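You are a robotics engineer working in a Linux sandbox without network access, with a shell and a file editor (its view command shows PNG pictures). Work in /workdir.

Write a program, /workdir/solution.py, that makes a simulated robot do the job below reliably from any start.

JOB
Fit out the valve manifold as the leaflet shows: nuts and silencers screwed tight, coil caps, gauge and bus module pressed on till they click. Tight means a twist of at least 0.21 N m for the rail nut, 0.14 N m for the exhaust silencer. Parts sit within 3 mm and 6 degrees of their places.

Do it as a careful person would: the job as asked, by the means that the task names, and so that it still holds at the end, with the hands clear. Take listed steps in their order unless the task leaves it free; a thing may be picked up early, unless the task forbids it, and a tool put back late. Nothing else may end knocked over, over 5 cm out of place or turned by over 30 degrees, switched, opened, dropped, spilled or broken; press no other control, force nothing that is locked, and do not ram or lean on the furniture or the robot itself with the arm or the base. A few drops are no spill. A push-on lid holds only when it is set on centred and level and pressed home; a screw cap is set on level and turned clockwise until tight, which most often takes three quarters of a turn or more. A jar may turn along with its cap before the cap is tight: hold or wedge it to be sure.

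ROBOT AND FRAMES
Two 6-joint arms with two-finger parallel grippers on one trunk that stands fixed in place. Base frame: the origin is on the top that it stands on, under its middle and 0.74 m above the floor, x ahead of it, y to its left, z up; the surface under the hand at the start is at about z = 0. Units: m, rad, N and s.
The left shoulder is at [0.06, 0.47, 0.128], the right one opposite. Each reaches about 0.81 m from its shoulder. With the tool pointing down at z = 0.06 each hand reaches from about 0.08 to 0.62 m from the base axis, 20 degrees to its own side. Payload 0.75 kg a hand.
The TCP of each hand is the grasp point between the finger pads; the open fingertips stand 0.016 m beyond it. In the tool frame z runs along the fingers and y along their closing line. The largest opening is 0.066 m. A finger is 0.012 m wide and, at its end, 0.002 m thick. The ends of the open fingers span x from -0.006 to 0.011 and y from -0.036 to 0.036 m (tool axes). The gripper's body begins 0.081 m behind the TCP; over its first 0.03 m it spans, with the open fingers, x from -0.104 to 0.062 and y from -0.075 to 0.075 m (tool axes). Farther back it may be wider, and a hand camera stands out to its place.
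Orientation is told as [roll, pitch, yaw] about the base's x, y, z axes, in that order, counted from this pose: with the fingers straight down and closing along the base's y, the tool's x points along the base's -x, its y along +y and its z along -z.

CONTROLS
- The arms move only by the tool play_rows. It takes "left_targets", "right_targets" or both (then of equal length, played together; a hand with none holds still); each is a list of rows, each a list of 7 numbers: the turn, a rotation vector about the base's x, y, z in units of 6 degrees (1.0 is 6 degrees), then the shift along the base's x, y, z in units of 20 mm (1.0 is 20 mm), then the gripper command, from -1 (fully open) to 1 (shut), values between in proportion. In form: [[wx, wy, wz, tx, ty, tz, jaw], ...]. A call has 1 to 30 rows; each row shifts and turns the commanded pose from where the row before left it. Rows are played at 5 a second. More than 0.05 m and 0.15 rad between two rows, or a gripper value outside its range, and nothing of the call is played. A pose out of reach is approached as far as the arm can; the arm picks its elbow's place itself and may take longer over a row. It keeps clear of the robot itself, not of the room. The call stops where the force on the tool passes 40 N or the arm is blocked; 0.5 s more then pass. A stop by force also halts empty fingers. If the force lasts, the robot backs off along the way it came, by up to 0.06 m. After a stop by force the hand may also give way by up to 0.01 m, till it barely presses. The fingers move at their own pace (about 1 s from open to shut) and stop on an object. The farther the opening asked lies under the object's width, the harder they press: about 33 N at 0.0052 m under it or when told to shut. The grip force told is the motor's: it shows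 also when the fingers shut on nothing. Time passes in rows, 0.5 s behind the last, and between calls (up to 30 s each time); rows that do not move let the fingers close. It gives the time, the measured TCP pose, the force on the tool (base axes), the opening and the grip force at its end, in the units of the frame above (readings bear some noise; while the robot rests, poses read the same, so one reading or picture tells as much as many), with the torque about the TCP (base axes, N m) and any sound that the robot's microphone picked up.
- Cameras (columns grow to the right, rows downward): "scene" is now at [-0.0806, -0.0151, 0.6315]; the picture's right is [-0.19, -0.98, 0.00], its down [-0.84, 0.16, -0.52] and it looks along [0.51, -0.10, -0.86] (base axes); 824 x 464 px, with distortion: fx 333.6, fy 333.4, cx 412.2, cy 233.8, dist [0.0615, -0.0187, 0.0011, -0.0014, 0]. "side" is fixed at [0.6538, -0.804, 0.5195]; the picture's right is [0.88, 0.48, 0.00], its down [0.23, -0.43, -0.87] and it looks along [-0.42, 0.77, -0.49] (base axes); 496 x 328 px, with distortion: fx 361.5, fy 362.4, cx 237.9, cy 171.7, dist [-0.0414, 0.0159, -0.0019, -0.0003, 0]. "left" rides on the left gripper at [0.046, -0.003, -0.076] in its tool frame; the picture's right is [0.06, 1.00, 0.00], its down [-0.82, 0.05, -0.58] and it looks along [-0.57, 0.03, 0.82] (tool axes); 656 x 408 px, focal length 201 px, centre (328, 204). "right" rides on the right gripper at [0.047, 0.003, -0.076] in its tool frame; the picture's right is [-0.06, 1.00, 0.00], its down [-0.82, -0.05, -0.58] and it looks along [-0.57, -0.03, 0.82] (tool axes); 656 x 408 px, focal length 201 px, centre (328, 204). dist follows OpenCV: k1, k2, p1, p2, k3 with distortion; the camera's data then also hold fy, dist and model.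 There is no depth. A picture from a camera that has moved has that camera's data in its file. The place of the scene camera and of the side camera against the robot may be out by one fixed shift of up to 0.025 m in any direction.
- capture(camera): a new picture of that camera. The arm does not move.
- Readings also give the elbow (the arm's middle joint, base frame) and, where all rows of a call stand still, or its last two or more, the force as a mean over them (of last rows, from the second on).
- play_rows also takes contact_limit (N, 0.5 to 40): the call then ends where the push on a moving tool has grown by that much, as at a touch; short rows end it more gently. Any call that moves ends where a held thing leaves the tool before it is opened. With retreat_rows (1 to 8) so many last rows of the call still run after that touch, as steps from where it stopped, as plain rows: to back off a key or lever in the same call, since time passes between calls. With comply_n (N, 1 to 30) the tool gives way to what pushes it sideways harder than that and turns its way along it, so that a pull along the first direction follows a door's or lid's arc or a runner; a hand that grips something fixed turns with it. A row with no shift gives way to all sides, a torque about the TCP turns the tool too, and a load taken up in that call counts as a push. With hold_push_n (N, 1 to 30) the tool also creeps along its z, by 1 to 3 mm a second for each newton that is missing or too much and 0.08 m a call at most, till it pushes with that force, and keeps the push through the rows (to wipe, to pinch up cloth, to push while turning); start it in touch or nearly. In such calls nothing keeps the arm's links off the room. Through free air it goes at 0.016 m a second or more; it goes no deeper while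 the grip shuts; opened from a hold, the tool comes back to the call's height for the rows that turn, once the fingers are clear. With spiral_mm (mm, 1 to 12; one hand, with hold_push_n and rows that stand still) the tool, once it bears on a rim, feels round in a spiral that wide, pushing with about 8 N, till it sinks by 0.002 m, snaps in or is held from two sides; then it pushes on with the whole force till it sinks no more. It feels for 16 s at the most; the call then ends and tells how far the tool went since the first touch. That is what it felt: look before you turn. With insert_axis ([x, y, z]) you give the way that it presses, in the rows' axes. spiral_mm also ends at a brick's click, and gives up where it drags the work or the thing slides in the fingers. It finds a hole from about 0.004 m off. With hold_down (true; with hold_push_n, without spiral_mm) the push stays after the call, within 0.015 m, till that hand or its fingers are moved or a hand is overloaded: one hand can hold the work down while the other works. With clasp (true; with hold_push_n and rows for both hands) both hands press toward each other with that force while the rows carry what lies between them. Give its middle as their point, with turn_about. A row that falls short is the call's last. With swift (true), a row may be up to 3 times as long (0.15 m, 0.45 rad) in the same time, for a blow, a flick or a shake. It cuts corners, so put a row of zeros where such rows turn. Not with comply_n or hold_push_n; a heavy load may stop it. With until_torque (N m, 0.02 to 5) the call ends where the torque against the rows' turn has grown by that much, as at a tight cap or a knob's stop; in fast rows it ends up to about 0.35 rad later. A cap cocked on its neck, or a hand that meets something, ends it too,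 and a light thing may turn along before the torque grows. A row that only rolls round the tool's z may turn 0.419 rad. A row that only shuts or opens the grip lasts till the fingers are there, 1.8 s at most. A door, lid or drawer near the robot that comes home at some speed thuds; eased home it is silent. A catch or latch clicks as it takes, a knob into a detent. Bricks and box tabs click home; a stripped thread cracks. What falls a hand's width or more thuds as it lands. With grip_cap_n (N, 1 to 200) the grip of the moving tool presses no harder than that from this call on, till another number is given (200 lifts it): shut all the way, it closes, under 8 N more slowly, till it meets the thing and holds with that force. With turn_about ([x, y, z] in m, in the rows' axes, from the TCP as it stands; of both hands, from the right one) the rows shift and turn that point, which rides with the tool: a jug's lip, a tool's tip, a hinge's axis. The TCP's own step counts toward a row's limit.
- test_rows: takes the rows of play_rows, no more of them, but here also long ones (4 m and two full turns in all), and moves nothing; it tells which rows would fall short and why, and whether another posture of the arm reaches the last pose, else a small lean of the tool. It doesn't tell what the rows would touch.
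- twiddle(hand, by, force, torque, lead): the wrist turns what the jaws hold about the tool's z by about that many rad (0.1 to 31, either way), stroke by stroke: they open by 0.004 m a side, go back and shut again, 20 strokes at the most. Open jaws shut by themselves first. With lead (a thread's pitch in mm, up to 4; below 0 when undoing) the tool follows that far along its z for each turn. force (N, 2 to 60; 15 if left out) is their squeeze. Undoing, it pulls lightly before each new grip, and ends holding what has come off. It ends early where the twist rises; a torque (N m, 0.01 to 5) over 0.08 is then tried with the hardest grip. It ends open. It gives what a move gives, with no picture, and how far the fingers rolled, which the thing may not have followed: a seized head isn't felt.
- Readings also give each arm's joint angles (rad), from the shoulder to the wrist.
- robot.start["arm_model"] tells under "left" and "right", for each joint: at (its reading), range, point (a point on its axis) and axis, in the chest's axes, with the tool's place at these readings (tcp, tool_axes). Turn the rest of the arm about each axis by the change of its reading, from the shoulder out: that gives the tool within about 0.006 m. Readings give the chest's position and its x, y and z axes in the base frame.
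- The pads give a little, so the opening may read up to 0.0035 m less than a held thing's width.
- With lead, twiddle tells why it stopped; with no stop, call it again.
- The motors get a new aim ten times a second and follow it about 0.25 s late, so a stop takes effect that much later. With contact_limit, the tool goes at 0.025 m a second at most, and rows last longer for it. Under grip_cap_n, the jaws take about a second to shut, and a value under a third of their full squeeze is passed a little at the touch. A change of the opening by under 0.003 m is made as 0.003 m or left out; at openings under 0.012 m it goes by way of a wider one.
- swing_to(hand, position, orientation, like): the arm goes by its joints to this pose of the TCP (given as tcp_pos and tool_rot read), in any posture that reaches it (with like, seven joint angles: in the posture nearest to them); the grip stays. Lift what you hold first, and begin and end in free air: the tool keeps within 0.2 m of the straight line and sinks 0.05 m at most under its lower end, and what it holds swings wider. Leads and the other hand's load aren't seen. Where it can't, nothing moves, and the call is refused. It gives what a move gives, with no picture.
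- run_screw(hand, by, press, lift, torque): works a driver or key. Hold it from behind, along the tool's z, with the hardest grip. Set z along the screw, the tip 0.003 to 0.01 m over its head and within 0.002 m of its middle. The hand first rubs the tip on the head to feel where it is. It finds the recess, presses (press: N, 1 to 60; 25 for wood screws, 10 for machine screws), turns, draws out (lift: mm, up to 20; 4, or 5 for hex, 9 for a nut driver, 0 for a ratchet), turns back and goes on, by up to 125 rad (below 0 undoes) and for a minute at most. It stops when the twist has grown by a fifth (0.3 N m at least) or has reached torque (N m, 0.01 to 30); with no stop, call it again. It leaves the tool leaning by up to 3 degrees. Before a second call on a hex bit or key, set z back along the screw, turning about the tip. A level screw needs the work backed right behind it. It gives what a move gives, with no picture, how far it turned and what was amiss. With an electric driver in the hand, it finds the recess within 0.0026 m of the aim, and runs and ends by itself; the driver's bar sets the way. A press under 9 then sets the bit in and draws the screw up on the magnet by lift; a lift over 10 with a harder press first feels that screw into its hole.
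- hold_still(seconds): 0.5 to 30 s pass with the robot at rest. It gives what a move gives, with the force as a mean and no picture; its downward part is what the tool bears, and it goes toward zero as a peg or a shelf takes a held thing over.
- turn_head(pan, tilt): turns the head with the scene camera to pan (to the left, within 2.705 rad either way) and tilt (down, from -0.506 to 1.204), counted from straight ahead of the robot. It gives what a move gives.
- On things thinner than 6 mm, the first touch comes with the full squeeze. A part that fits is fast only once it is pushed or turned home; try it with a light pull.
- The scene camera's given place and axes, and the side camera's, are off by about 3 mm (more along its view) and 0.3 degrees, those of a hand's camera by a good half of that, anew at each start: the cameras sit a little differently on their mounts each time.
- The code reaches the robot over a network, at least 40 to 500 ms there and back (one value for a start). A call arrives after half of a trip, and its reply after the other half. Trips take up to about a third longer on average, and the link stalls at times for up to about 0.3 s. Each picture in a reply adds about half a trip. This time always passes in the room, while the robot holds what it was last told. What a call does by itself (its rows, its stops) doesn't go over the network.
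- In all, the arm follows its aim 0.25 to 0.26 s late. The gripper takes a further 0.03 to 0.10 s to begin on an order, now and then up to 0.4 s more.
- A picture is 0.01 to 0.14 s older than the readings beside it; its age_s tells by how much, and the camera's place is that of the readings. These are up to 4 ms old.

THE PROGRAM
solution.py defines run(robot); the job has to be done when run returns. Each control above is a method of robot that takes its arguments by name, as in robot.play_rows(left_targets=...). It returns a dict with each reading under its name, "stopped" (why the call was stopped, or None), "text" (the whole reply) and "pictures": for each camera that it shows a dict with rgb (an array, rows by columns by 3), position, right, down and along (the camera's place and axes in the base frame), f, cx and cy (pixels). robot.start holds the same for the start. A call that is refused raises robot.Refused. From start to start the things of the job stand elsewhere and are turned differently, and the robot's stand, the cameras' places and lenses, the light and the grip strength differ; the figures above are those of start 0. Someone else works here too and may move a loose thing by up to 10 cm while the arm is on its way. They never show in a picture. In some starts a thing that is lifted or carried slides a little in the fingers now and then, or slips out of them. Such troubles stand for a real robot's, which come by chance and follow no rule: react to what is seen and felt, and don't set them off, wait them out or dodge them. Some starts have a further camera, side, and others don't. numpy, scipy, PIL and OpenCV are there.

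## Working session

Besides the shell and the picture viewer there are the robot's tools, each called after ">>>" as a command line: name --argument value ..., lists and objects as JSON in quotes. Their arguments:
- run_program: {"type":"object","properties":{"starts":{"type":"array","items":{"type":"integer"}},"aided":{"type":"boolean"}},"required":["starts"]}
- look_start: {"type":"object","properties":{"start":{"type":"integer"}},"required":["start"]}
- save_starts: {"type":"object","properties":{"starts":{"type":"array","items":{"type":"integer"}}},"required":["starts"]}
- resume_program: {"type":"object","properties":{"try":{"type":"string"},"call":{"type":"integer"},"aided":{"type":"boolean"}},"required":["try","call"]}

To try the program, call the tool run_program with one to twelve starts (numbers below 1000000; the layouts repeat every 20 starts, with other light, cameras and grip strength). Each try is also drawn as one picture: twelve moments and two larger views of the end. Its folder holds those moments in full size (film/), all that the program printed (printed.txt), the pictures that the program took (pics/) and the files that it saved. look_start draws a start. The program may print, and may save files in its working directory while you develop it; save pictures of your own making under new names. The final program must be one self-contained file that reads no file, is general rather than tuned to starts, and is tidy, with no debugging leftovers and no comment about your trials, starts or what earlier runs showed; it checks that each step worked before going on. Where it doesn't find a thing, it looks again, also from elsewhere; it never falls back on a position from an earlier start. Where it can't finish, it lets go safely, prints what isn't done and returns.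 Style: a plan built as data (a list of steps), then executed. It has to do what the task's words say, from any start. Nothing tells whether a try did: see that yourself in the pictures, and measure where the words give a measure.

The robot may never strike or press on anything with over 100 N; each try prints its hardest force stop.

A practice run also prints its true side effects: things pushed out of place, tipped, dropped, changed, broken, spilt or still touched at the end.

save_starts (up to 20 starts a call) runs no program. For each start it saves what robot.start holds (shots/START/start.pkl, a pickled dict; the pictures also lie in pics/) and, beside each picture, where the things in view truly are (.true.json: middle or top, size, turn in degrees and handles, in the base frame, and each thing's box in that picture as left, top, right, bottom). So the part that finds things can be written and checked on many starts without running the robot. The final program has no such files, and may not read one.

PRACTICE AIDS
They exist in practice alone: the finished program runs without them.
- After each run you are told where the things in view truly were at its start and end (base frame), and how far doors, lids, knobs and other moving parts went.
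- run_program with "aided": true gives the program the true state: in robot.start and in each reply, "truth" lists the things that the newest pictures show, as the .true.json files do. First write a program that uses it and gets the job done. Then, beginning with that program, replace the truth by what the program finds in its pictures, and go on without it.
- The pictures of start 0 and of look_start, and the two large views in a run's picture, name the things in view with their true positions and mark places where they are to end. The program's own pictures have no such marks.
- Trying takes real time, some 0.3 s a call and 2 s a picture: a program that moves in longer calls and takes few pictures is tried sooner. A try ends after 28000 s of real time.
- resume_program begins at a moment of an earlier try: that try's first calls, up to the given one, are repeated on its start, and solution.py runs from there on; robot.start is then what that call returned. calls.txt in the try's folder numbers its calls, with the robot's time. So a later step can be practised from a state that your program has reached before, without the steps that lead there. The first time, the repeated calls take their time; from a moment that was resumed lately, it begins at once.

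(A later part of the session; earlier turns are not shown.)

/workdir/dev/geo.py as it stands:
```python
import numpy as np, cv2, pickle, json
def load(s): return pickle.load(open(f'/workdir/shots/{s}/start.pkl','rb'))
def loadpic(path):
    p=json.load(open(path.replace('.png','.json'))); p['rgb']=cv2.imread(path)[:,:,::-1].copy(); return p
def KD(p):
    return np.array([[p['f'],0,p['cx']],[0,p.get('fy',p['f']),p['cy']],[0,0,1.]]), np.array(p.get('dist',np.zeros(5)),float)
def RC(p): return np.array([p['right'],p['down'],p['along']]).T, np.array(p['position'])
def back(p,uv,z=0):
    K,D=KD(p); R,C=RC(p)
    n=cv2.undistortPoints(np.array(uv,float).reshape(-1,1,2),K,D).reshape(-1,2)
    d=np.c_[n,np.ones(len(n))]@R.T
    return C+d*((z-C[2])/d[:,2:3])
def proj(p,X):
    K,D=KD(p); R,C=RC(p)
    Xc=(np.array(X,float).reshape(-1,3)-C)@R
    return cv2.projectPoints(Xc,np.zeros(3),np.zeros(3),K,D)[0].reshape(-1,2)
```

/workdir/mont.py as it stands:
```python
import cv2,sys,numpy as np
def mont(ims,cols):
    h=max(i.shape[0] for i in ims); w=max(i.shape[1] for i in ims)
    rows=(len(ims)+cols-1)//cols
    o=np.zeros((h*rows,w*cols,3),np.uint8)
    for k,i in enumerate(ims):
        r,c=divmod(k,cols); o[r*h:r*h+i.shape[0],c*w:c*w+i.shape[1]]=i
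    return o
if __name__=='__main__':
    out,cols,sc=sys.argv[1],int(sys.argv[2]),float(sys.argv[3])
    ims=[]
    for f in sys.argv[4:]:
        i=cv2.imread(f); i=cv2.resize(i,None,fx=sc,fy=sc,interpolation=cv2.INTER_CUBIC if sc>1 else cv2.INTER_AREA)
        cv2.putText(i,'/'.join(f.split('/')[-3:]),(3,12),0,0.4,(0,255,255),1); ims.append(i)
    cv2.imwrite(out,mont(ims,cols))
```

>>> run_program --starts '[0]' --aided true

```text
start 0: the program ran to its end; ended at 51 s after 48 calls; force stops 0; side effects: none; picture: runs/003_start0/film.png
truly, at the start (base frame, m): blue valve middle [0.396, 0.154, 0.019], turned -156.0 degrees; green valve middle [0.152, 0.025, 0.019], turned 63.0 degrees; blue valve middle [0.129, 0.17, 0.019], turned -66.0 degrees; blanking plate middle [0.159, 0.34, 0.017], turned -28.0 degrees; green valve middle [0.217, 0.048, 0.019], turned -21.0 degrees; blue valve middle [0.304, 0.197, 0.019], turned -111.0 degrees; clamp rail middle [0.43, -0.164, 0.006], turned -87.0 degrees; coil cap middle [0.246, -0.396, 0.013], turned -30.0 degrees; coil cap middle [0.113, -0.357, 0.013], turned -103.0 degrees; coil cap middle [0.226, -0.224, 0.013], turned 50.0 degrees; coil cap middle [0.233, -0.034, 0.013], turned -165.0 degrees; coil cap middle [0.206, -0.398, 0.013], turned -24.0 degrees; rail nut middle [0.374, 0.228, 0.008], turned 166.0 degrees; rail nut middle [0.472, 0.067, 0.008], turned -10.0 degrees; exhaust silencer middle [0.342, -0.323, 0.024], turned -80.0 degrees; exhaust silencer middle [0.292, -0.507, 0.024], turned -31.0 degrees
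truly, at the end (base frame, m): blue valve middle [0.396, 0.154, 0.019], turned -156.0 degrees; green valve middle [0.152, 0.025, 0.019], turned 63.0 degrees; blue valve middle [0.129, 0.17, 0.019], turned -66.0 degrees; blanking plate middle [0.159, 0.34, 0.017], turned -28.0 degrees; green valve middle [0.217, 0.048, 0.019], turned -21.0 degrees; blue valve middle [0.304, 0.197, 0.019], turned -111.0 degrees; clamp rail middle [0.43, -0.164, 0.006], turned -87.0 degrees; coil cap middle [0.246, -0.396, 0.013], turned -30.0 degrees; coil cap middle [0.113, -0.357, 0.013], turned -103.0 degrees; coil cap middle [0.226, -0.224, 0.013], turned 50.0 degrees; coil cap middle [0.233, -0.034, 0.013], turned -165.0 degrees; coil cap middle [0.206, -0.398, 0.013], turned -24.0 degrees; rail nut middle [0.374, 0.228, 0.008], turned 166.0 degrees; rail nut middle [0.472, 0.067, 0.008], turned -10.0 degrees; exhaust silencer middle [0.342, -0.323, 0.024], turned -80.0 degrees; exhaust silencer middle [0.292, -0.507, 0.024], turned -31.0 degrees
 rerr [-0.27 -0.23 -0.26] F [-7.9, 6.9, 1.7] T [-0.18, -0.32, 0.01] op 0.066 0.1 None []
 left t 50.2 cmd [0.6  0.05 0.26] err [ -59.4    4.8 -192.6] rerr [ 0.    0.06 -0.29] F [-6.0, 5.1, 0.5] T [-0.2, -0.33, -0.04] op 0.066 0.2 None []
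[{'name': 'blue valve', 'centre': [0.396, 0.154, 0.019], 'size': [0.02, 0.052, 0.038], 'yaw': -156.0, 'tilt': 0, 'foot_top_z': [0.0, 0.038]}, {'name': 'green valve', 'centre': [0.152, 0.025, 0.019], 'size': [0.02, 0.052, 0.038], 'yaw': 63.0, 'tilt': 0, 'foot_top_z': [0.0, 0.038]}, {'name': 'blue valve', 'centre': [0.129, 0.17, 0.019], 'size': [0.02, 0.052, 0.038], 'yaw': -66.0, 'tilt': 0, 'foot_top_z': [0.0, 0.038]}, {'name': 'blanking plate', 'centre': [0.159, 0.34, 0.017], 'size': [0.02, 0.052, 0.034], 'yaw': -28.0, 'tilt': 0, 'foot_top_z': [0.0, 0.034]}, {'name': 'green valve', 'centre': [0.217, 0.048, 0.019], 'size': [0.02, 0.052, 0.038], 'yaw': -21.0, 'tilt': 0, 'foot_top_z': [0.0, 0.038]}, {'name': 'blue valve', 'centre': [0.304, 0.197, 0.019], 'size': [0.02, 0.052, 0.038], 'yaw': -111.0, 'tilt': 0, 'foot_top_z': [0.0, 0.038]}, {'name': 'clamp rail', 'centre': [0.43, -0.164, 0.006], 'size': [0.268, 0.018, 0.012], 'yaw': -87.0, 'tilt': 0, 'foot_top_z': [0.0, 0.012]}, {'name': 'coil cap', 'centre': [0.246, -0.396, 0.013], 'size': [0.018, 0.018, 0.025], 'yaw': -30.0, 'tilt': 0, 'foot_top_z': [0.0, 0.025]}, {'name': 'coil cap', 'centre': [0.113, -0.357, 0.013], 'size': [0.018, 0.018, 0.025], 'yaw': -103.0, 'tilt': 0, 'foot_top_z': [0.0, 0.025]}, {'name': 'coil cap', 'centre': [0.226, -0.224, 0.013], 'size': [0.018, 0.018, 0.025], 'yaw': 50.0, 'tilt': 0, 'foot_top_z': [0.0, 0.025]}, {'name': 'coil cap', 'centre': [0.233, -0.034, 0.013], 'size': [0.018, 0.018, 0.025], 'yaw': -165.0, 'tilt': 0, 'foot_top_z': [0.0, 0.025]}, {'name': 'coil cap', 'centre': [0.206, -0.398, 0.013], 'size': [0.018, 0.018, 0.025], 'yaw': -24.0, 'tilt': 0, 'foot_top_z': [0.0, 0.025]}, {'name': 'rail nut', 'centre': [0.374, 0.228, 0.008], 'size': [0.028, 0.028, 0.016], 'yaw': 166.0, 'tilt': 0, 'foot_top_z':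 [0.0, 0.016]}, {'name': 'rail nut', 'centre': [0.472, 0.067, 0.008], 'size': [0.028, 0.028, 0.016], 'yaw': -10.0, 'tilt': 0, 'foot_top_z': [0.0, 0.016]}, {'name': 'exhaust silencer', 'centre': [0.342, -0.323, 0.024], 'size': [0.022, 0.025, 0.047], 'yaw': -80.0, 'tilt': 0, 'foot_top_z': [0.0, 0.047]}, {'name': 'exhaust silencer', 'centre': [0.292, -0.507, 0.024], 'size': [0.022, 0.025, 0.047], 'yaw': -31.0, 'tilt': 0, 'foot_top_z': [0.0, 0.047]}]
```

```bash
cd /workdir; ls runs/003_start0 runs/003_start0/pics | head -70 | tr '\n' ' '; cut -c1-600 runs/003_start0/printed.txt | grep -v "^\[{'name"; head -20 runs/003_start0/calls.txt | cut -c1-300
```

```text
runs/003_start0: calls.txt film film.png pics printed.txt solution.py  runs/003_start0/pics: 000_left.json 000_left.png 000_right.json 000_right.png 000_scene.json 000_scene.png 000_side.json 000_side.png 004_scene.json 004_scene.png 008_right.json 008_right.png 011_right.json 011_right.png 013_right.json 013_right.png 016_right.json 016_right.png 018_right.json 018_right.png 020_right.json 020_right.png 023_right.json 023_right.png 025_right.json 025_right.png 027_right.json 027_right.png 030_right.json 030_right.png 032_right.json 032_right.png 034_right.json 034_right.png 036_right.json 036_right.png 039_right.json 039_right.png 041_right.json 041_right.png 045_left.json 045_left.png 048_left.json 048_left.png 050_left.json 050_left.png 052_left.json 052_left.png 054_left.json 054_left.png 057_left.json 057_left.png /workdir/runs/003_start0 ['.link', 'solution.py', 'printed.txt', 'pics']
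['Refused', 'start']
 left t 3.1 cmd [0.3  0.45 0.3 ] err [ 4.  -0.3  3.3] rerr [-0.63  0.29  0.  ] F [11.0, -1.4, 6.5] T [-0.01, -0.43, 0.05] op 0.066 0.1 None []
clock: 3.1
left_tcp_pos: [0.304, 0.4497, 0.3033]
left_tool_rot: [-0.011, 0.005, 0.0]
left_contact_force: [11.0, -1.4, 6.5]
left_ft_torque: [-0.01, -0.43, 0.05]
left_opening: 0.066
left_finger_force: 0.1
left_joint angles: [0.073, -0.346, 0.0, 1.672, 0.012, 1.82, 0.075]
left_elbow: [0.0149, 0.4732, 0.431]
right_tcp_pos: [0.3444, -0.2381, 0.2487]
right_tool_rot: [-0.007, 0.009, 0.0]
right_contact_force: [0.1, 0.6, 0.1]
right_ft_torque: [-0.1, 0.03, -0.03]
right_opening: 0.066
right_finger_force: 0.2
right_joint angles: [0.684, 0.037, 0.0, 1.459, 0.0, 1.658, 0.682]
right_elbow: [0.114, -0.426, 0.4259]
left joints allow a turn about the tool's z of: [2.967, -2.967]
chest position: [0.0002, 0.0, 0.1281]
chest axes: [[1.0, 0.0, 0.0], [0.0, 1.0, 0.0], [0.0, 0.0, 1.0]]
head pan, tilt: [-0.188, 1.028]
['stopped', 'text', 'clock', 'left_tcp_pos', 'left_tool_rot', 'left_contact_force', 'left_ft_torque', 'left_opening', 'left_finger_force', 'left_joint angles', 'left_elbow', 'right_tcp_pos', 'right_tool_rot', 'right_contact_force', 'right_ft_torque', 'right_opening', 'right_finger_force', 'right_joint angles', 'right_elbow', "left joints allow a turn about the tool's z of", 'chest position', 'chest axes', 'head pan, tilt', 'truth', 'pictures']
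 right t 5.4 cmd [ 0.3  -0.45  0.3 ] err [4.3 1.7 0.2] rerr [0.52 0.23 0.11] F [9.4, 1.6, 3.4] T [-0.05, -0.31, -0.01] op 0.066 0.0 None []
taken
['stopped', 'text', 'taken', 'truth', 'pictures']
 right t 6.6 cmd [ 0.3  -0.45  0.3 ] err [4.3 0.7 0.1] rerr [ 0.52  0.17 -0.12] F [9.4, 2.7, 3.5] T [-0.08, -0.29, -0.08] op 0.066 0.0 None []
 right t 7.5 cmd [ 0.3  -0.45  0.3 ] err [4.1 0.7 0.1] rerr [ 0.52  0.17 -0.12] F [9.3, 1.9, 3.5] T [-0.09, -0.3, -0.07] op 0.066 0.0 None []
 right t 10.5 cmd [ 0.33 -0.2   0.11] err [-4.5 -6.5  0.3] rerr [ 0.11 -0.11  0.  ] F [-9.5, -10.1, -1.6] T [-0.19, 0.3, -0.01] op 0.066 0.1 None []
 right t 12.1 cmd [ 0.42 -0.2   0.11] err [-6.6 -2.2  0.1] rerr [ 0.11 -0.11  0.  ] F [-12.6, -9.6, -3.4] T [0.19, -0.14, -0.03] op 0.066 0.1 None []
 right t 14.1 cmd [ 0.33 -0.1   0.11] err [-3.4 -3.9 -1.9] rerr [-0.06 -0.17 -0.  ] F [-8.6, -13.5, -4.0] T [0.27, -0.15, 0.06] op 0.066 0.0 None []
 right t 15.8 cmd [ 0.42 -0.1   0.11] err [-5.9 -1.5 -1. ] rerr [-0.17 -0.11 -0.  ] F [-14.2, -14.5, -3.5] T [0.18, -0.16, 0.0] op 0.066 0.1 None []
 right t 17.8 cmd [0.33 0.   0.11] err [-0.6 -4.4 -0.7] rerr [-0.17 -0.17  0.11] F [-12.3, -21.1, -4.3] T [0.28, -0.08, 0.02] op 0.066 0.0 None []
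 right t 19.4 cmd [0.42 0.   0.11] err [-19.2  -2.4  -4.8] rerr [-0.29 -0.17 -0.  ] F [-7.4, -9.0, -0.4] T [0.21, -0.13, -0.06] op 0.066 0.0 None []
 right t 22.0 cmd [ 0.56 -0.15  0.13] err [-20.1  -0.9 -21.9] rerr [-0.94  1.6   0.01] F [21.6, 17.9, 1.8] T [-0.06, 0.26, -0.11] op 0.066 0.0 None []
 right t 23.8 cmd [ 0.59 -0.15  0.2 ] err [-22.6  -1.3 -11.1] rerr [0.11 0.11 0.15] F [-13.9, -8.9, -2.9] T [0.08, -0.27, -0.04] op 0.066 0.0 None []
 right t 25.0 cmd [ 0.6  -0.15  0.26] err [-32.7  -1.4 -68.5] rerr [0.22 0.   0.18] F [-10.2, -7.6, -2.4] T [0.08, -0.35, -0.04] op 0.066 0.1 None []
 right t 27.2 cmd [ 0.56 -0.05  0.13] err [-34.3  -6.5 -69.4] rerr [-0.38  0.4   0.23] F [-20.4, -21.6, -2.0] T [-0.16, 0.26, -0.03] op 0.066 0.0 None []
 right t 28.7 cmd [ 0.59 -0.05  0.2 ] err [ -55.5   -4.  -117.2] rerr [-0.11 -0.11  0.25] F [-9.7, -8.2, -0.4] T [0.17, -0.32, -0.01] op 0.066 0.0 None []
 right t 29.9 cmd [ 0.6  -0.05  0.26] err [ -65.9   -4.7 -174.5] rerr [-0.11 -0.11  0.14] F [-8.9, -7.8, 0.7] T [0.15, -0.28, 0.04] op 0.066 0.1 None []
 right t 31.4 cmd [0.56 0.05 0.13] err [-32.3 -93.4 -66.8] rerr [-0.27  0.29  0.26] F [-7.1, -7.2, 2.0] T [-0.19, 0.29, -0.02] op 0.066 0.0 None []
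 right t 32.6 cmd [0.59 0.05 0.2 ] err [ -62.2  -93.2 -136.7] rerr [-0.27  0.29  0.26] F [-5.6, -5.2, 1.8] T [0.01, 0.08, 0.04] op 0.066 0.0 None []
 right t 33.8 cmd [0.6  0.05 0.26] err [ -72.6  -93.1 -190.7] rerr [-0.11  0.06 -0.03] F [-5.5, -6.0, 0.8] T [0.3, -0.17, 0.04] op 0.066 0.1 None []
 right t 39.0 cmd [ 0.3  -0.45  0.3 ] err [ -70.9  -90.8 -182.8] rerr [ 1.2 -0.4  0. ] F [10.0, -3.3, 0.3] T [-0.01, -0.34, -0.04] op 0.066 0.0 None []
 left t 42.7 cmd [0.56 0.15 0.13] err [-2.9  5.3  1.4] rerr [-0.49  0.4  -0.15] F [-19.9, 14.8, -5.7] T [-0.25, -0.23, -0.04] op 0.066 0.1 None []
 left t 44.1 cmd [0.59 0.15 0.2 ] err [-12.9   1.  -24.6] rerr [-0.55 -0.17 -0.17] F [-8.7, 5.9, -1.6] T [-0.1, -0.28, -0.01] op 0.066 0.1 None []
 left t 45.3 cmd [0.6  0.15 0.26] err [-23.5   1.2 -82.3] rerr [-0.55 -0.11 -0.17] F [-6.3, 2.4, 0.1] T [-0.17, -0.29, 0.01] op 0.066 0.2 None []
 left t 47.6 cmd [0.56 0.05 0.13] err [-25.    5.8 -84.8] rerr [ 0.    0.4  -0.29] F [-20.0, 21.3, -0.8] T [0.26, 0.37, 0.05] op 0.066 0.0 None []
 left t 49.0 cmd [0.59 0.05 0.2 ] err [ -48.7    2.2 -139.2] rerr [-0.27 -0.23 -0.26] F [-7.9, 6.9, 1.7] T [-0.18, -0.32, 0.01] op 0.066 0.1 None []
 left t 50.2 cmd [0.6  0.05 0.26] err [ -59.4    4.8 -192.6] rerr [ 0.    0.06 -0.29] F [-6.0, 5.1, 0.5] T [-0.2, -0.33, -0.04] op 0.066 0.2 None []
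1 3.1 s play_rows
2 5.4 s play_rows
3 5.6 s capture
4 6.6 s play_rows
5 7.5 s play_rows
6 10.5 s play_rows
7 10.7 s capture
8 12.1 s play_rows
9 12.3 s capture
10 14.1 s play_rows
11 14.3 s capture
12 15.8 s play_rows
13 16.0 s capture
14 17.8 s play_rows
15 18.0 s capture
16 19.4 s play_rows
17 19.6 s capture
18 22.0 s play_rows
19 22.2 s capture
20 23.8 s play_rows
```

```bash
cd /workdir; P=runs/003_start0/pics; python3 mont.py v/a.png 2 1.3 $P/{008,013,016,023,025}_right.png $P/048_left.png
```

```text
(no output)
```

View /workdir/v/a.png

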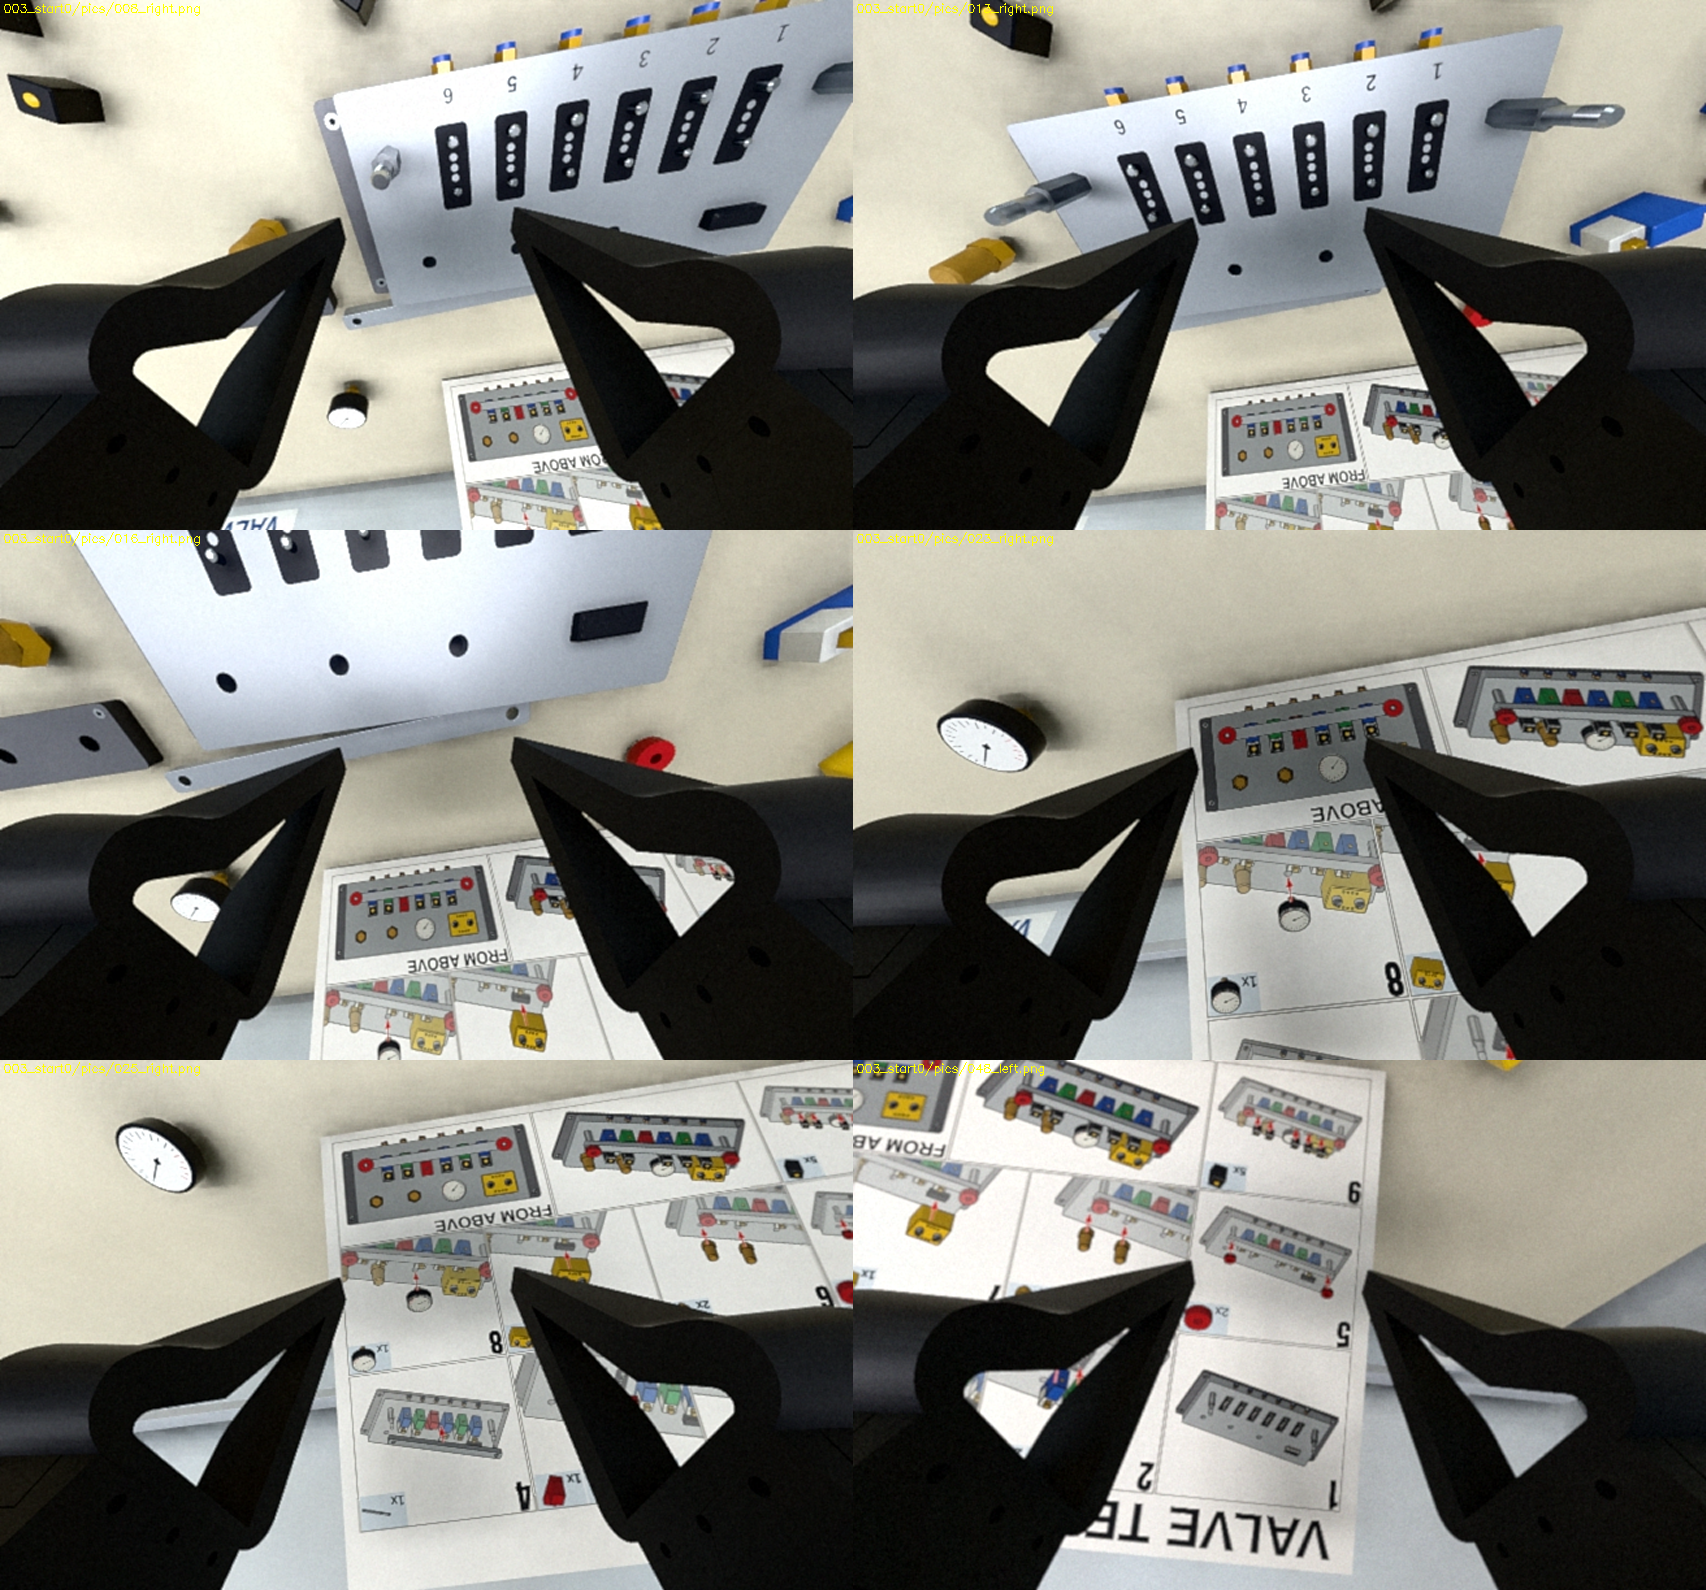

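```bash
cd /workdir; cat > crop.py <<'E'
import cv2,sys,numpy as np
from mont import mont
# usage: out cols scale rot(0/1) file:x0,y0,x1,y1 ...
out,cols,sc,rot=sys.argv[1],int(sys.argv[2]),float(sys.argv[3]),int(sys.argv[4])
ims=[];box=None
for a in sys.argv[5:]:
    if ':' in a: f,b=a.split(':'); box=list(map(int,b.split(',')))
    else: f=a
    i=cv2.imread(f)[box[1]:box[3],box[0]:box[2]]
    i=cv2.resize(i,None,fx=sc,fy=sc,interpolation=cv2.INTER_CUBIC)
    if rot: i=i[::-1,::-1].copy()
    cv2.putText(i,f.split('/')[-1],(3,12),0,0.4,(255,0,255),1); ims.append(i)
cv2.imwrite(out,mont(ims,cols))
E
P=runs/003_start0/pics; python3 crop.py v/a.png 2 3.5 1 $P/023_right.png:255,105,475,225 $P/023_right.png:436,90,656,210 $P/023_right.png:255,220,475,340 $P/013_right.png:180,60,400,180
```

```text
(no output)
```

View /workdir/v/a.png

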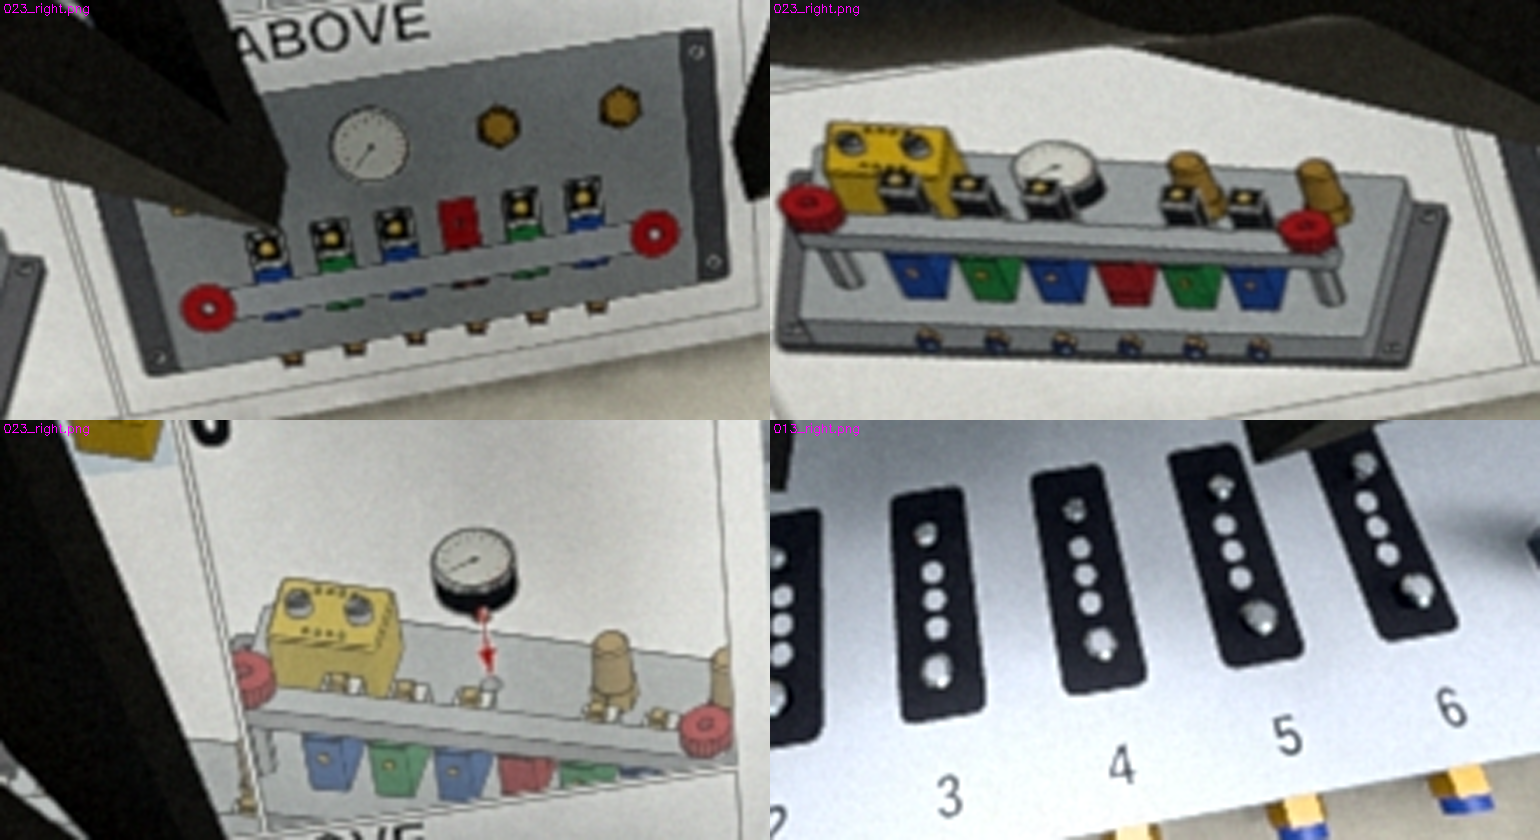

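```bash
cd /workdir; df -h . | tail -1; cd dev; python3 -c "
from geo import *
import glob
np.set_printoptions(precision=3,suppress=True,linewidth=200)
# front corners of manifold foot in scene pics
fc={0:[(342,253),(492,228)],1:[(377,282),(547,311)],2:[(382,217),(518,231)],3:[(343,242),(518,254)],4:[(359,270),(519,285)],5:[(323,246),(491,275)],6:[(366,236),(513,261)],7:[(334,240),(470,233)],8:[(373,234),(515,224)],9:[(330,254),(472,277)],10:[(331,302),(502,305)],11:[(340,250),(469,218)],12:[(299,253),(475,240)],13:[(315,257),(490,252)],14:[(348,248),(500,254)],15:[(370,217),(511,205)],16:[(305,314),(448,298)],17:[(353,234),(529,232)],18:[(306,221),(440,196)],19:[(329,266),(505,264)]}
SL=np.array([.06,.47]);SR=np.array([.06,-.47])
for s in range(20):
    st=load(s);p=st['pictures']['scene']
    a,b=back(p,fc[s])[:,:2];u=(b-a)/np.linalg.norm(b-a);v=np.array([-u[1],u[0]]);c=(a+b)/2+v*0.07
    T=json.load(open(f'../shots/{s}/pics/000_scene.true.json'))['things']
    r=lambda x:'%2.0f/%2.0f'%(100*np.linalg.norm(x[:2]-SL),100*np.linalg.norm(x[:2]-SR))
    print(s,c,'%.1f'%np.degrees(np.arctan2(v[1],v[0])),'%.3f'%np.linalg.norm(b-a),'f',p['f'],st['pictures']['left']['f'],st['pictures']['right']['f'],p['position'],'sil',r(c+u*.04+v*.04))
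    print('    ',' '.join(t['name'].split()[-1][:3]+r(np.array(t['centre'])) for t in T))
for s in range(4):
  m=load(s)['arm_model']['right'];P=np.array(m['point']+[m['tcp']]);print(np.linalg.norm(np.diff(P,axis=0),axis=1).round(4)*1000)
from scipy.spatial.transform import Rotation as Rot
for s in range(8):
  st=load(s)
  for h in ('left','right'):
    R=Rot.from_euler('xyz',st[h+'_tool_rot']).as_matrix()@np.diag([-1,1,-1]);Rc,C=RC(st['pictures'][h])
    print(s,h,R.T@(C-st[h+'_tcp_pos'])*1000,(R.T@Rc).T.ravel())
"
```

```text
/dev/vda        252G  1.5G   80G   2% /
0 [ 0.345 -0.097] 0.1 0.333 f 333.6 200.7 200.7 [-0.081 -0.015  0.631] sil 69/47
     val46/71 val45/50 val31/64 pla16/82 val45/54 val37/71 rai73/48 cap89/20 cap83/12 cap71/30 cap53/47 cap88/16 nut40/77 nut58/68 sil84/32 sil100/23
1 [ 0.344 -0.008] 0.3 0.328 f 367.7 200.7 200.7 [-0.072  0.017  0.64 ] sil 61/53
     val46/51 val35/71 val37/59 pla34/90 val44/81 val21/88 rai60/61 cap76/25 cap73/58 cap73/44 cap88/30 cap71/31 nut63/65 nut62/93 sil59/40 sil83/20
2 [ 0.292 -0.046] 0.1 0.333 f 281.2 200.7 200.7 [-0.091  0.008  0.622] sil 62/47
     val36/64 val21/86 val34/61 pla30/65 val36/80 val41/69 rai66/53 cap74/32 cap58/39 cap95/47 cap71/54 cap79/41 nut45/50 nut50/65 sil82/14 sil80/50
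3 [ 0.287 -0.004] 0.0 0.329 f 368.2 200.7 200.7 [-0.085  0.006  0.627] sil 58/50
     val50/45 val52/74 val34/75 pla38/91 val30/74 val43/79 rai55/63 cap79/47 cap59/38 cap79/27 cap77/17 cap62/52 nut36/59 nut33/61 sil68/27 sil81/21
4 [ 0.353 -0.006] 0.1 0.330 f 349.5 200.7 200.7 [-0.073  0.009  0.639] sil 61/54
     val47/50 val36/81 val47/83 pla46/94 val31/71 val56/73 rai66/55 cap96/41 cap82/22 cap72/31 cap93/32 cap56/42 nut18/78 nut29/86 sil94/59 sil89/32
5 [0.297 0.087] -0.2 0.334 f 359.5 200.7 200.7 [-0.081  0.015  0.631] sil 51/59
     val28/102 val42/88 val29/107 pla46/78 val33/63 val20/77 rai59/63 cap68/34 cap75/43 cap69/27 cap75/26 cap73/33 nut38/93 nut30/95 sil47/48 sil63/52
6 [0.35  0.045] 1.8 0.330 f 325.3 200.7 200.7 [-0.08   0.018  0.633] sil 57/58
     val52/93 val22/95 val37/79 pla19/82 val59/103 val28/84 rai61/60 cap80/34 cap52/49 cap71/43 cap75/21 cap59/35 nut52/79 nut38/62 sil73/29 sil44/53
7 [ 0.338 -0.01 ] -0.9 0.331 f 294.9 200.7 200.7 [-0.082 -0.006  0.629] sil 61/53
     val56/92 val22/86 val20/92 pla29/76 val42/87 val18/76 rai59/66 cap69/29 cap78/37 cap65/36 cap75/29 cap85/32 nut34/70 nut27/94 sil87/42 sil90/19
8 [ 0.354 -0.111] 0.0 0.332 f 313.9 200.7 200.7 [-0.082 -0.006  0.63 ] sil 71/46
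     val30/88 val16/79 val38/56 pla25/69 val45/53 val35/69 rai68/63 cap101/14 cap90/40 cap82/29 cap58/40 cap89/27 nut60/60 nut53/81 sil111/33 sil85/19
9 [0.334 0.109] 0.1 0.333 f 313.5 200.7 200.7 [-0.076  0.016  0.636] sil 51/62
     val53/111 val32/83 val18/102 pla43/106 val26/81 val33/95 rai73/55 cap56/65 cap60/40 cap57/40 cap76/35 cap63/31 nut42/87 nut25/71 sil49/77 sil61/46
10 [ 0.3   -0.002] -0.2 0.331 f 356.7 200.7 200.7 [-0.072  0.001  0.639] sil 58/51
     val19/79 val31/83 val32/67 pla40/79 val41/54 val38/86 rai56/63 cap68/47 cap75/20 cap76/45 cap73/28 cap66/32 nut48/47 nut22/73 sil73/50 sil60/36
11 [ 0.356 -0.092] 2.4 0.338 f 289.9 200.7 200.7 [-0.082 -0.019  0.631] sil 69/48
     val30/67 val53/46 val39/64 pla45/78 val22/78 val39/58 rai81/48 cap94/53 cap61/40 cap86/26 cap77/17 cap95/23 nut37/72 nut56/88 sil102/40 sil89/18
12 [0.292 0.009] -0.6 0.331 f 369.1 200.7 200.7 [-0.085 -0.007  0.627] sil 57/52
     val39/75 val42/81 val26/81 pla39/58 val44/96 val36/86 rai60/64 cap78/43 cap65/29 cap77/26 cap76/53 cap60/34 nut26/68 nut54/87 sil63/36 sil74/20
13 [0.28  0.007] 0.2 0.329 f 366.3 200.7 200.7 [-0.084 -0.002  0.627] sil 57/51
     val43/51 val28/69 val31/79 pla19/92 val30/89 val21/77 rai66/55 cap91/41 cap75/28 cap85/14 cap64/32 cap80/42 nut40/72 nut19/84 sil66/29 sil48/50
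14 [0.342 0.   ] 0.7 0.330 f 331.7 200.7 200.7 [-0.078  0.005  0.632] sil 60/54
     val35/62 val45/84 val20/91 pla35/92 val53/95 val35/74 rai58/64 cap76/55 cap89/45 cap75/49 cap96/42 cap88/32 nut42/93 nut29/74 sil71/33 sil63/32
15 [ 0.347 -0.112] -0.1 0.332 f 310.0 200.7 200.7 [-0.087 -0.007  0.625] sil 70/46
     val68/81 val18/86 val45/69 pla48/77 val24/77 val32/70 rai96/39 cap94/24 cap78/26 cap93/15 cap65/36 cap85/22 nut46/55 nut56/63 sil98/29 sil61/37
16 [0.234 0.043] -0.0 0.328 f 282.4 200.7 200.7 [-0.075 -0.009  0.636] sil 51/52
     val41/83 val18/96 val26/83 pla27/69 val32/85 val38/92 rai59/59 cap76/37 cap60/50 cap80/22 cap33/61 cap47/48 nut21/73 nut17/83 sil73/29 sil79/15
17 [ 0.298 -0.062] -0.3 0.330 f 372.2 200.7 200.7 [-0.086 -0.001  0.625] sil 64/46
     val27/69 val30/69 val25/80 pla66/56 val36/95 val37/61 rai45/70 cap69/27 cap66/33 cap94/19 cap88/14 cap86/26 nut50/46 nut57/88 sil79/31 sil74/50
18 [0.354 0.009] 1.5 0.329 f 293.5 200.7 200.7 [-0.09  -0.013  0.624] sil 60/55
     val46/90 val51/84 val41/78 pla63/100 val49/48 val29/92 rai67/61 cap67/29 cap84/43 cap75/47 cap52/48 cap73/41 nut33/82 nut16/85 sil59/42 sil93/14
19 [ 0.244 -0.009] 0.7 0.329 f 359.6 200.7 200.7 [-0.085 -0.     0.626] sil 56/48
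     val40/84 val38/76 val16/78 pla34/72 val50/92 val31/84 rai48/47 cap65/46 cap78/16 cap68/31 cap57/37 cap78/21 nut56/59 nut36/97 sil61/54 sil80/16
[ 48.    0.  305.9 200.  100.1 104.7  95. ]
[ 48.    0.  305.9 200.  100.  104.8  95. ]
[ 48.    0.  305.9 200.  100.  104.7  95. ]
[ 48.    0.  305.9 200.  100.  104.7  95. ]
0 left [ 46.78   -2.83  -76.214] [ 0.059  0.998  0.001 -0.816  0.049 -0.575 -0.574  0.033  0.818]
0 right [ 46.686   2.216 -76.006] [-0.06   0.998  0.003 -0.816 -0.047 -0.576 -0.575 -0.036  0.818]
1 left [ 46.177  -2.556 -76.49 ] [ 0.059  0.998  0.001 -0.818  0.049 -0.573 -0.572  0.033  0.819]
1 right [ 47.072   3.386 -75.895] [-0.06   0.998  0.002 -0.818 -0.048 -0.574 -0.572 -0.036  0.819]
2 left [ 46.739  -3.309 -76.808] [ 0.061  0.998 -0.    -0.816  0.05  -0.575 -0.574  0.035  0.818]
2 right [ 45.708   2.39  -75.871] [-0.059  0.998  0.    -0.817 -0.048 -0.574 -0.573 -0.034  0.819]
3 left [ 46.229  -3.302 -76.611] [ 0.06   0.998  0.001 -0.817  0.049 -0.575 -0.574  0.034  0.818]
3 right [ 46.035   3.537 -76.319] [-0.06   0.998  0.    -0.817 -0.049 -0.574 -0.573 -0.035  0.818]
4 left [ 46.24   -2.307 -77.002] [ 0.06   0.998 -0.001 -0.817  0.049 -0.575 -0.574  0.036  0.818]
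4 right [ 47.329   2.507 -76.296] [-0.061  0.998 -0.001 -0.817 -0.051 -0.575 -0.574 -0.034  0.818]
5 left [ 46.129  -2.31  -76.191] [ 0.062  0.998  0.    -0.816  0.051 -0.576 -0.575  0.036  0.818]
5 right [ 46.875   2.778 -76.305] [-0.058  0.998  0.    -0.817 -0.048 -0.575 -0.574 -0.034  0.818]
6 left [ 46.734  -2.319 -76.187] [ 0.061  0.998 -0.001 -0.817  0.049 -0.575 -0.574  0.036  0.818]
6 right [ 47.15    2.082 -75.949] [-0.059  0.998  0.    -0.817 -0.048 -0.574 -0.573 -0.034  0.819]
7 left [ 46.183  -2.965 -76.493] [ 0.061  0.998  0.001 -0.816  0.051 -0.576 -0.575  0.034  0.818]
7 right [ 46.726   3.607 -76.21 ] [-0.058  0.998  0.002 -0.817 -0.046 -0.575 -0.574 -0.035  0.818]
```

```bash
cd /workdir; cat > dev/kin.py <<'E'
import numpy as np, cv2, pickle, json, time
from scipy.spatial.transform import Rotation as Rot
np.set_printoptions(precision=4,suppress=True,linewidth=200)
R0=np.diag([-1.,1,-1])
def rpy(r,p,y): return Rot.from_euler('xyz',[r,p,y]).as_matrix()@R0
def rz(a): c,s=np.cos(a),np.sin(a); return np.array([[c,-s,0],[s,c,0],[0,0,1.]])
def ry(a): c,s=np.cos(a),np.sin(a); return np.array([[c,0,s],[0,1.,0],[-s,0,c]])
def rx(a): c,s=np.cos(a),np.sin(a); return np.array([[1.,0,0],[0,c,-s],[0,s,c]])
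def expm(w): return cv2.Rodrigues(np.asarray(w,float))[0]
def logm(R): return Rot.from_matrix(R).as_rotvec()
def pose(R=np.eye(3),p=(0,0,0)):
    T=np.eye(4);T[:3,:3]=R;T[:3,3]=p;return T
def inv(T): return pose(T[:3,:3].T,-T[:3,:3].T@T[:3,3])
L1,L2,L3,BEND=0.30585,0.30002,0.1997,0.19596
SH={'left':np.array([.06,.47,.128]),'right':np.array([.06,-.47,.128])}
def joints(o,h):
    q=np.array(o[h+'_joint angles'])[[0,1,3,4,5,6]]
    return q*[-1,1,1,-1,1,-1] if h=='left' else q
def fk(h,q):
    A=rz(q[0]); B=A@ry(q[1]+q[2]); R=B@rz(q[3])@ry(q[4])@rz(q[5])
    return pose(R,SH[h]+L1*(A@ry(q[1]+BEND))[:,2]+L2*B[:,2]+L3*R[:,2])
def ik(h,T):
    w=T[:3,3]-L3*T[:3,2]-SH[h]; d=np.linalg.norm(w)
    if d>L1+L2-0.004: return None
    q1=np.arctan2(w[1],w[0]); e=np.arccos((d*d-L1*L1-L2*L2)/(2*L1*L2))
    q2=np.arctan2(np.hypot(w[0],w[1]),w[2])-np.arctan2(L2*np.sin(e),L1+L2*np.cos(e))-BEND
    q3=e+BEND
    M=(rz(q1)@ry(q2+q3)).T@T[:3,:3]
    return np.array([q1,q2,q3,np.arctan2(M[1,2],M[0,2]),np.arccos(M[2,2]),np.arctan2(M[2,1],-M[2,0])])
def tcp(o,h): return pose(rpy(*o[h+'_tool_rot']),o[h+'_tcp_pos'])
LOG=[]
class Arm:
    def __init__(s,robot,h):
        s.r=robot; s.h=h; s.last=robot.start; s.T=tcp(s.last,h); s.jaw=-1
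    def play(s,Ts,**kw):
        rows=[]
        for T in Ts:
            rows.append([float(x) for x in (*logm(T[:3,:3]@s.T[:3,:3].T)/np.radians(6),*(T[:3,3]-s.T[:3,3])/0.02,s.jaw)]); s.T=T
        while rows:
            s.last=s.r.play_rows(**{s.h+'_targets':rows[:30]},**kw); rows=rows[30:]
            if s.last['stopped']: print('STOP',s.last['stopped'])
        LOG.append(('move',s.h,s.T.copy(),s.jaw,{k:v for k,v in s.last.items() if k not in('pictures',)}))
    def path(s,q,step=0.04):
        q0=ik(s.h,s.T)
        for n in range(1,200):
            Ts=[fk(s.h,q0+(q-q0)*k/n) for k in range(n+1)]
            if all(np.linalg.norm(a[:3,3]-b[:3,3])<step and np.linalg.norm(logm(a[:3,:3]@b[:3,:3].T))<0.145 for a,b in zip(Ts,Ts[1:])): return Ts[1:]
    def line(s,T,step=0.04):
        w=logm(T[:3,:3]@s.T[:3,:3].T); d=T[:3,3]-s.T[:3,3]
        n=max(1,int(np.ceil(max(np.linalg.norm(d)/step,np.linalg.norm(w)/0.14))))
        return [pose(expm(w*k/n)@s.T[:3,:3],s.T[:3,3]+d*k/n) for k in range(1,n+1)]
    def go(s,T,extra=1):
        q=ik(s.h,T)
        if q is None or abs(q[5])>2.95 or q[4]>2.15: return False
        s.play(s.path(q)+[T]*extra); return True
    def snap(s,tag=''):
        o=s.r.capture(camera=s.h); p=o['pictures'][s.h]
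        LOG.append(('pic',s.h,s.T.copy(),s.jaw,{k:v for k,v in s.last.items() if k not in('pictures',)},p,tag,o.get('truth')))
        return p
def save(): pickle.dump(LOG,open('log.pkl','wb'))
E
cat dev/kin.py - > solution.py <<'E'
def run(robot):
    key=robot.start['pictures']['scene']['f']
    c={333.6:(0.345,-0.097),356.7:(0.3,-0.002),359.6:(0.244,-0.009),313.5:(0.334,0.109)}[key]
    A={h:Arm(robot,h) for h in ('left','right')}
    for h in A: print(h,(fk(h,joints(robot.start,h))-tcp(robot.start,h))[:3,3],ik(h,tcp(robot.start,h))-joints(robot.start,h))
    park={h:pose(R0,[0.3,SH[h][1],0.25]) for h in A}
    for h in A: A[h].go(park[h])
    LOG.append(('scene',robot.capture(camera='scene')['pictures']['scene']))
    rng=np.random.default_rng(1)
    for h,a in A.items():
        n=0
        while n<24:
            p=np.array([c[0]+rng.uniform(-0.05,0.06),c[1]+rng.uniform(-0.14,0.14),rng.uniform(0.135,0.19)])
            yaw=rng.choice([0,0,np.pi/2,-np.pi/2,np.pi])+rng.uniform(-.3,.3)
            p[:2]+=0.03*np.array([np.cos(yaw),np.sin(yaw)])
            T=pose(expm([*rng.normal(0,0.15,2),0])@rz(yaw)@R0,p)
            a.jaw=float(rng.choice([-1,-0.5,0,0.4,0.9]))
            if not a.go(T): continue
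            a.snap('man'); n+=1
            if n%6==0:
                for d in ([.015,0,0],[-.015,0,0],[0,.015,0],[0,-.015,0]):
                    T2=T.copy();T2[:3,3]+=d
                    if ik(h,T2) is None: continue
                    a.play(a.line(T2,0.005)+[T2]);a.play(a.line(T,0.005)+[T]); a.snap('hys')
        a.jaw=-1
        a.go(park[h])
    save()
E
```

```text
(no output)
```

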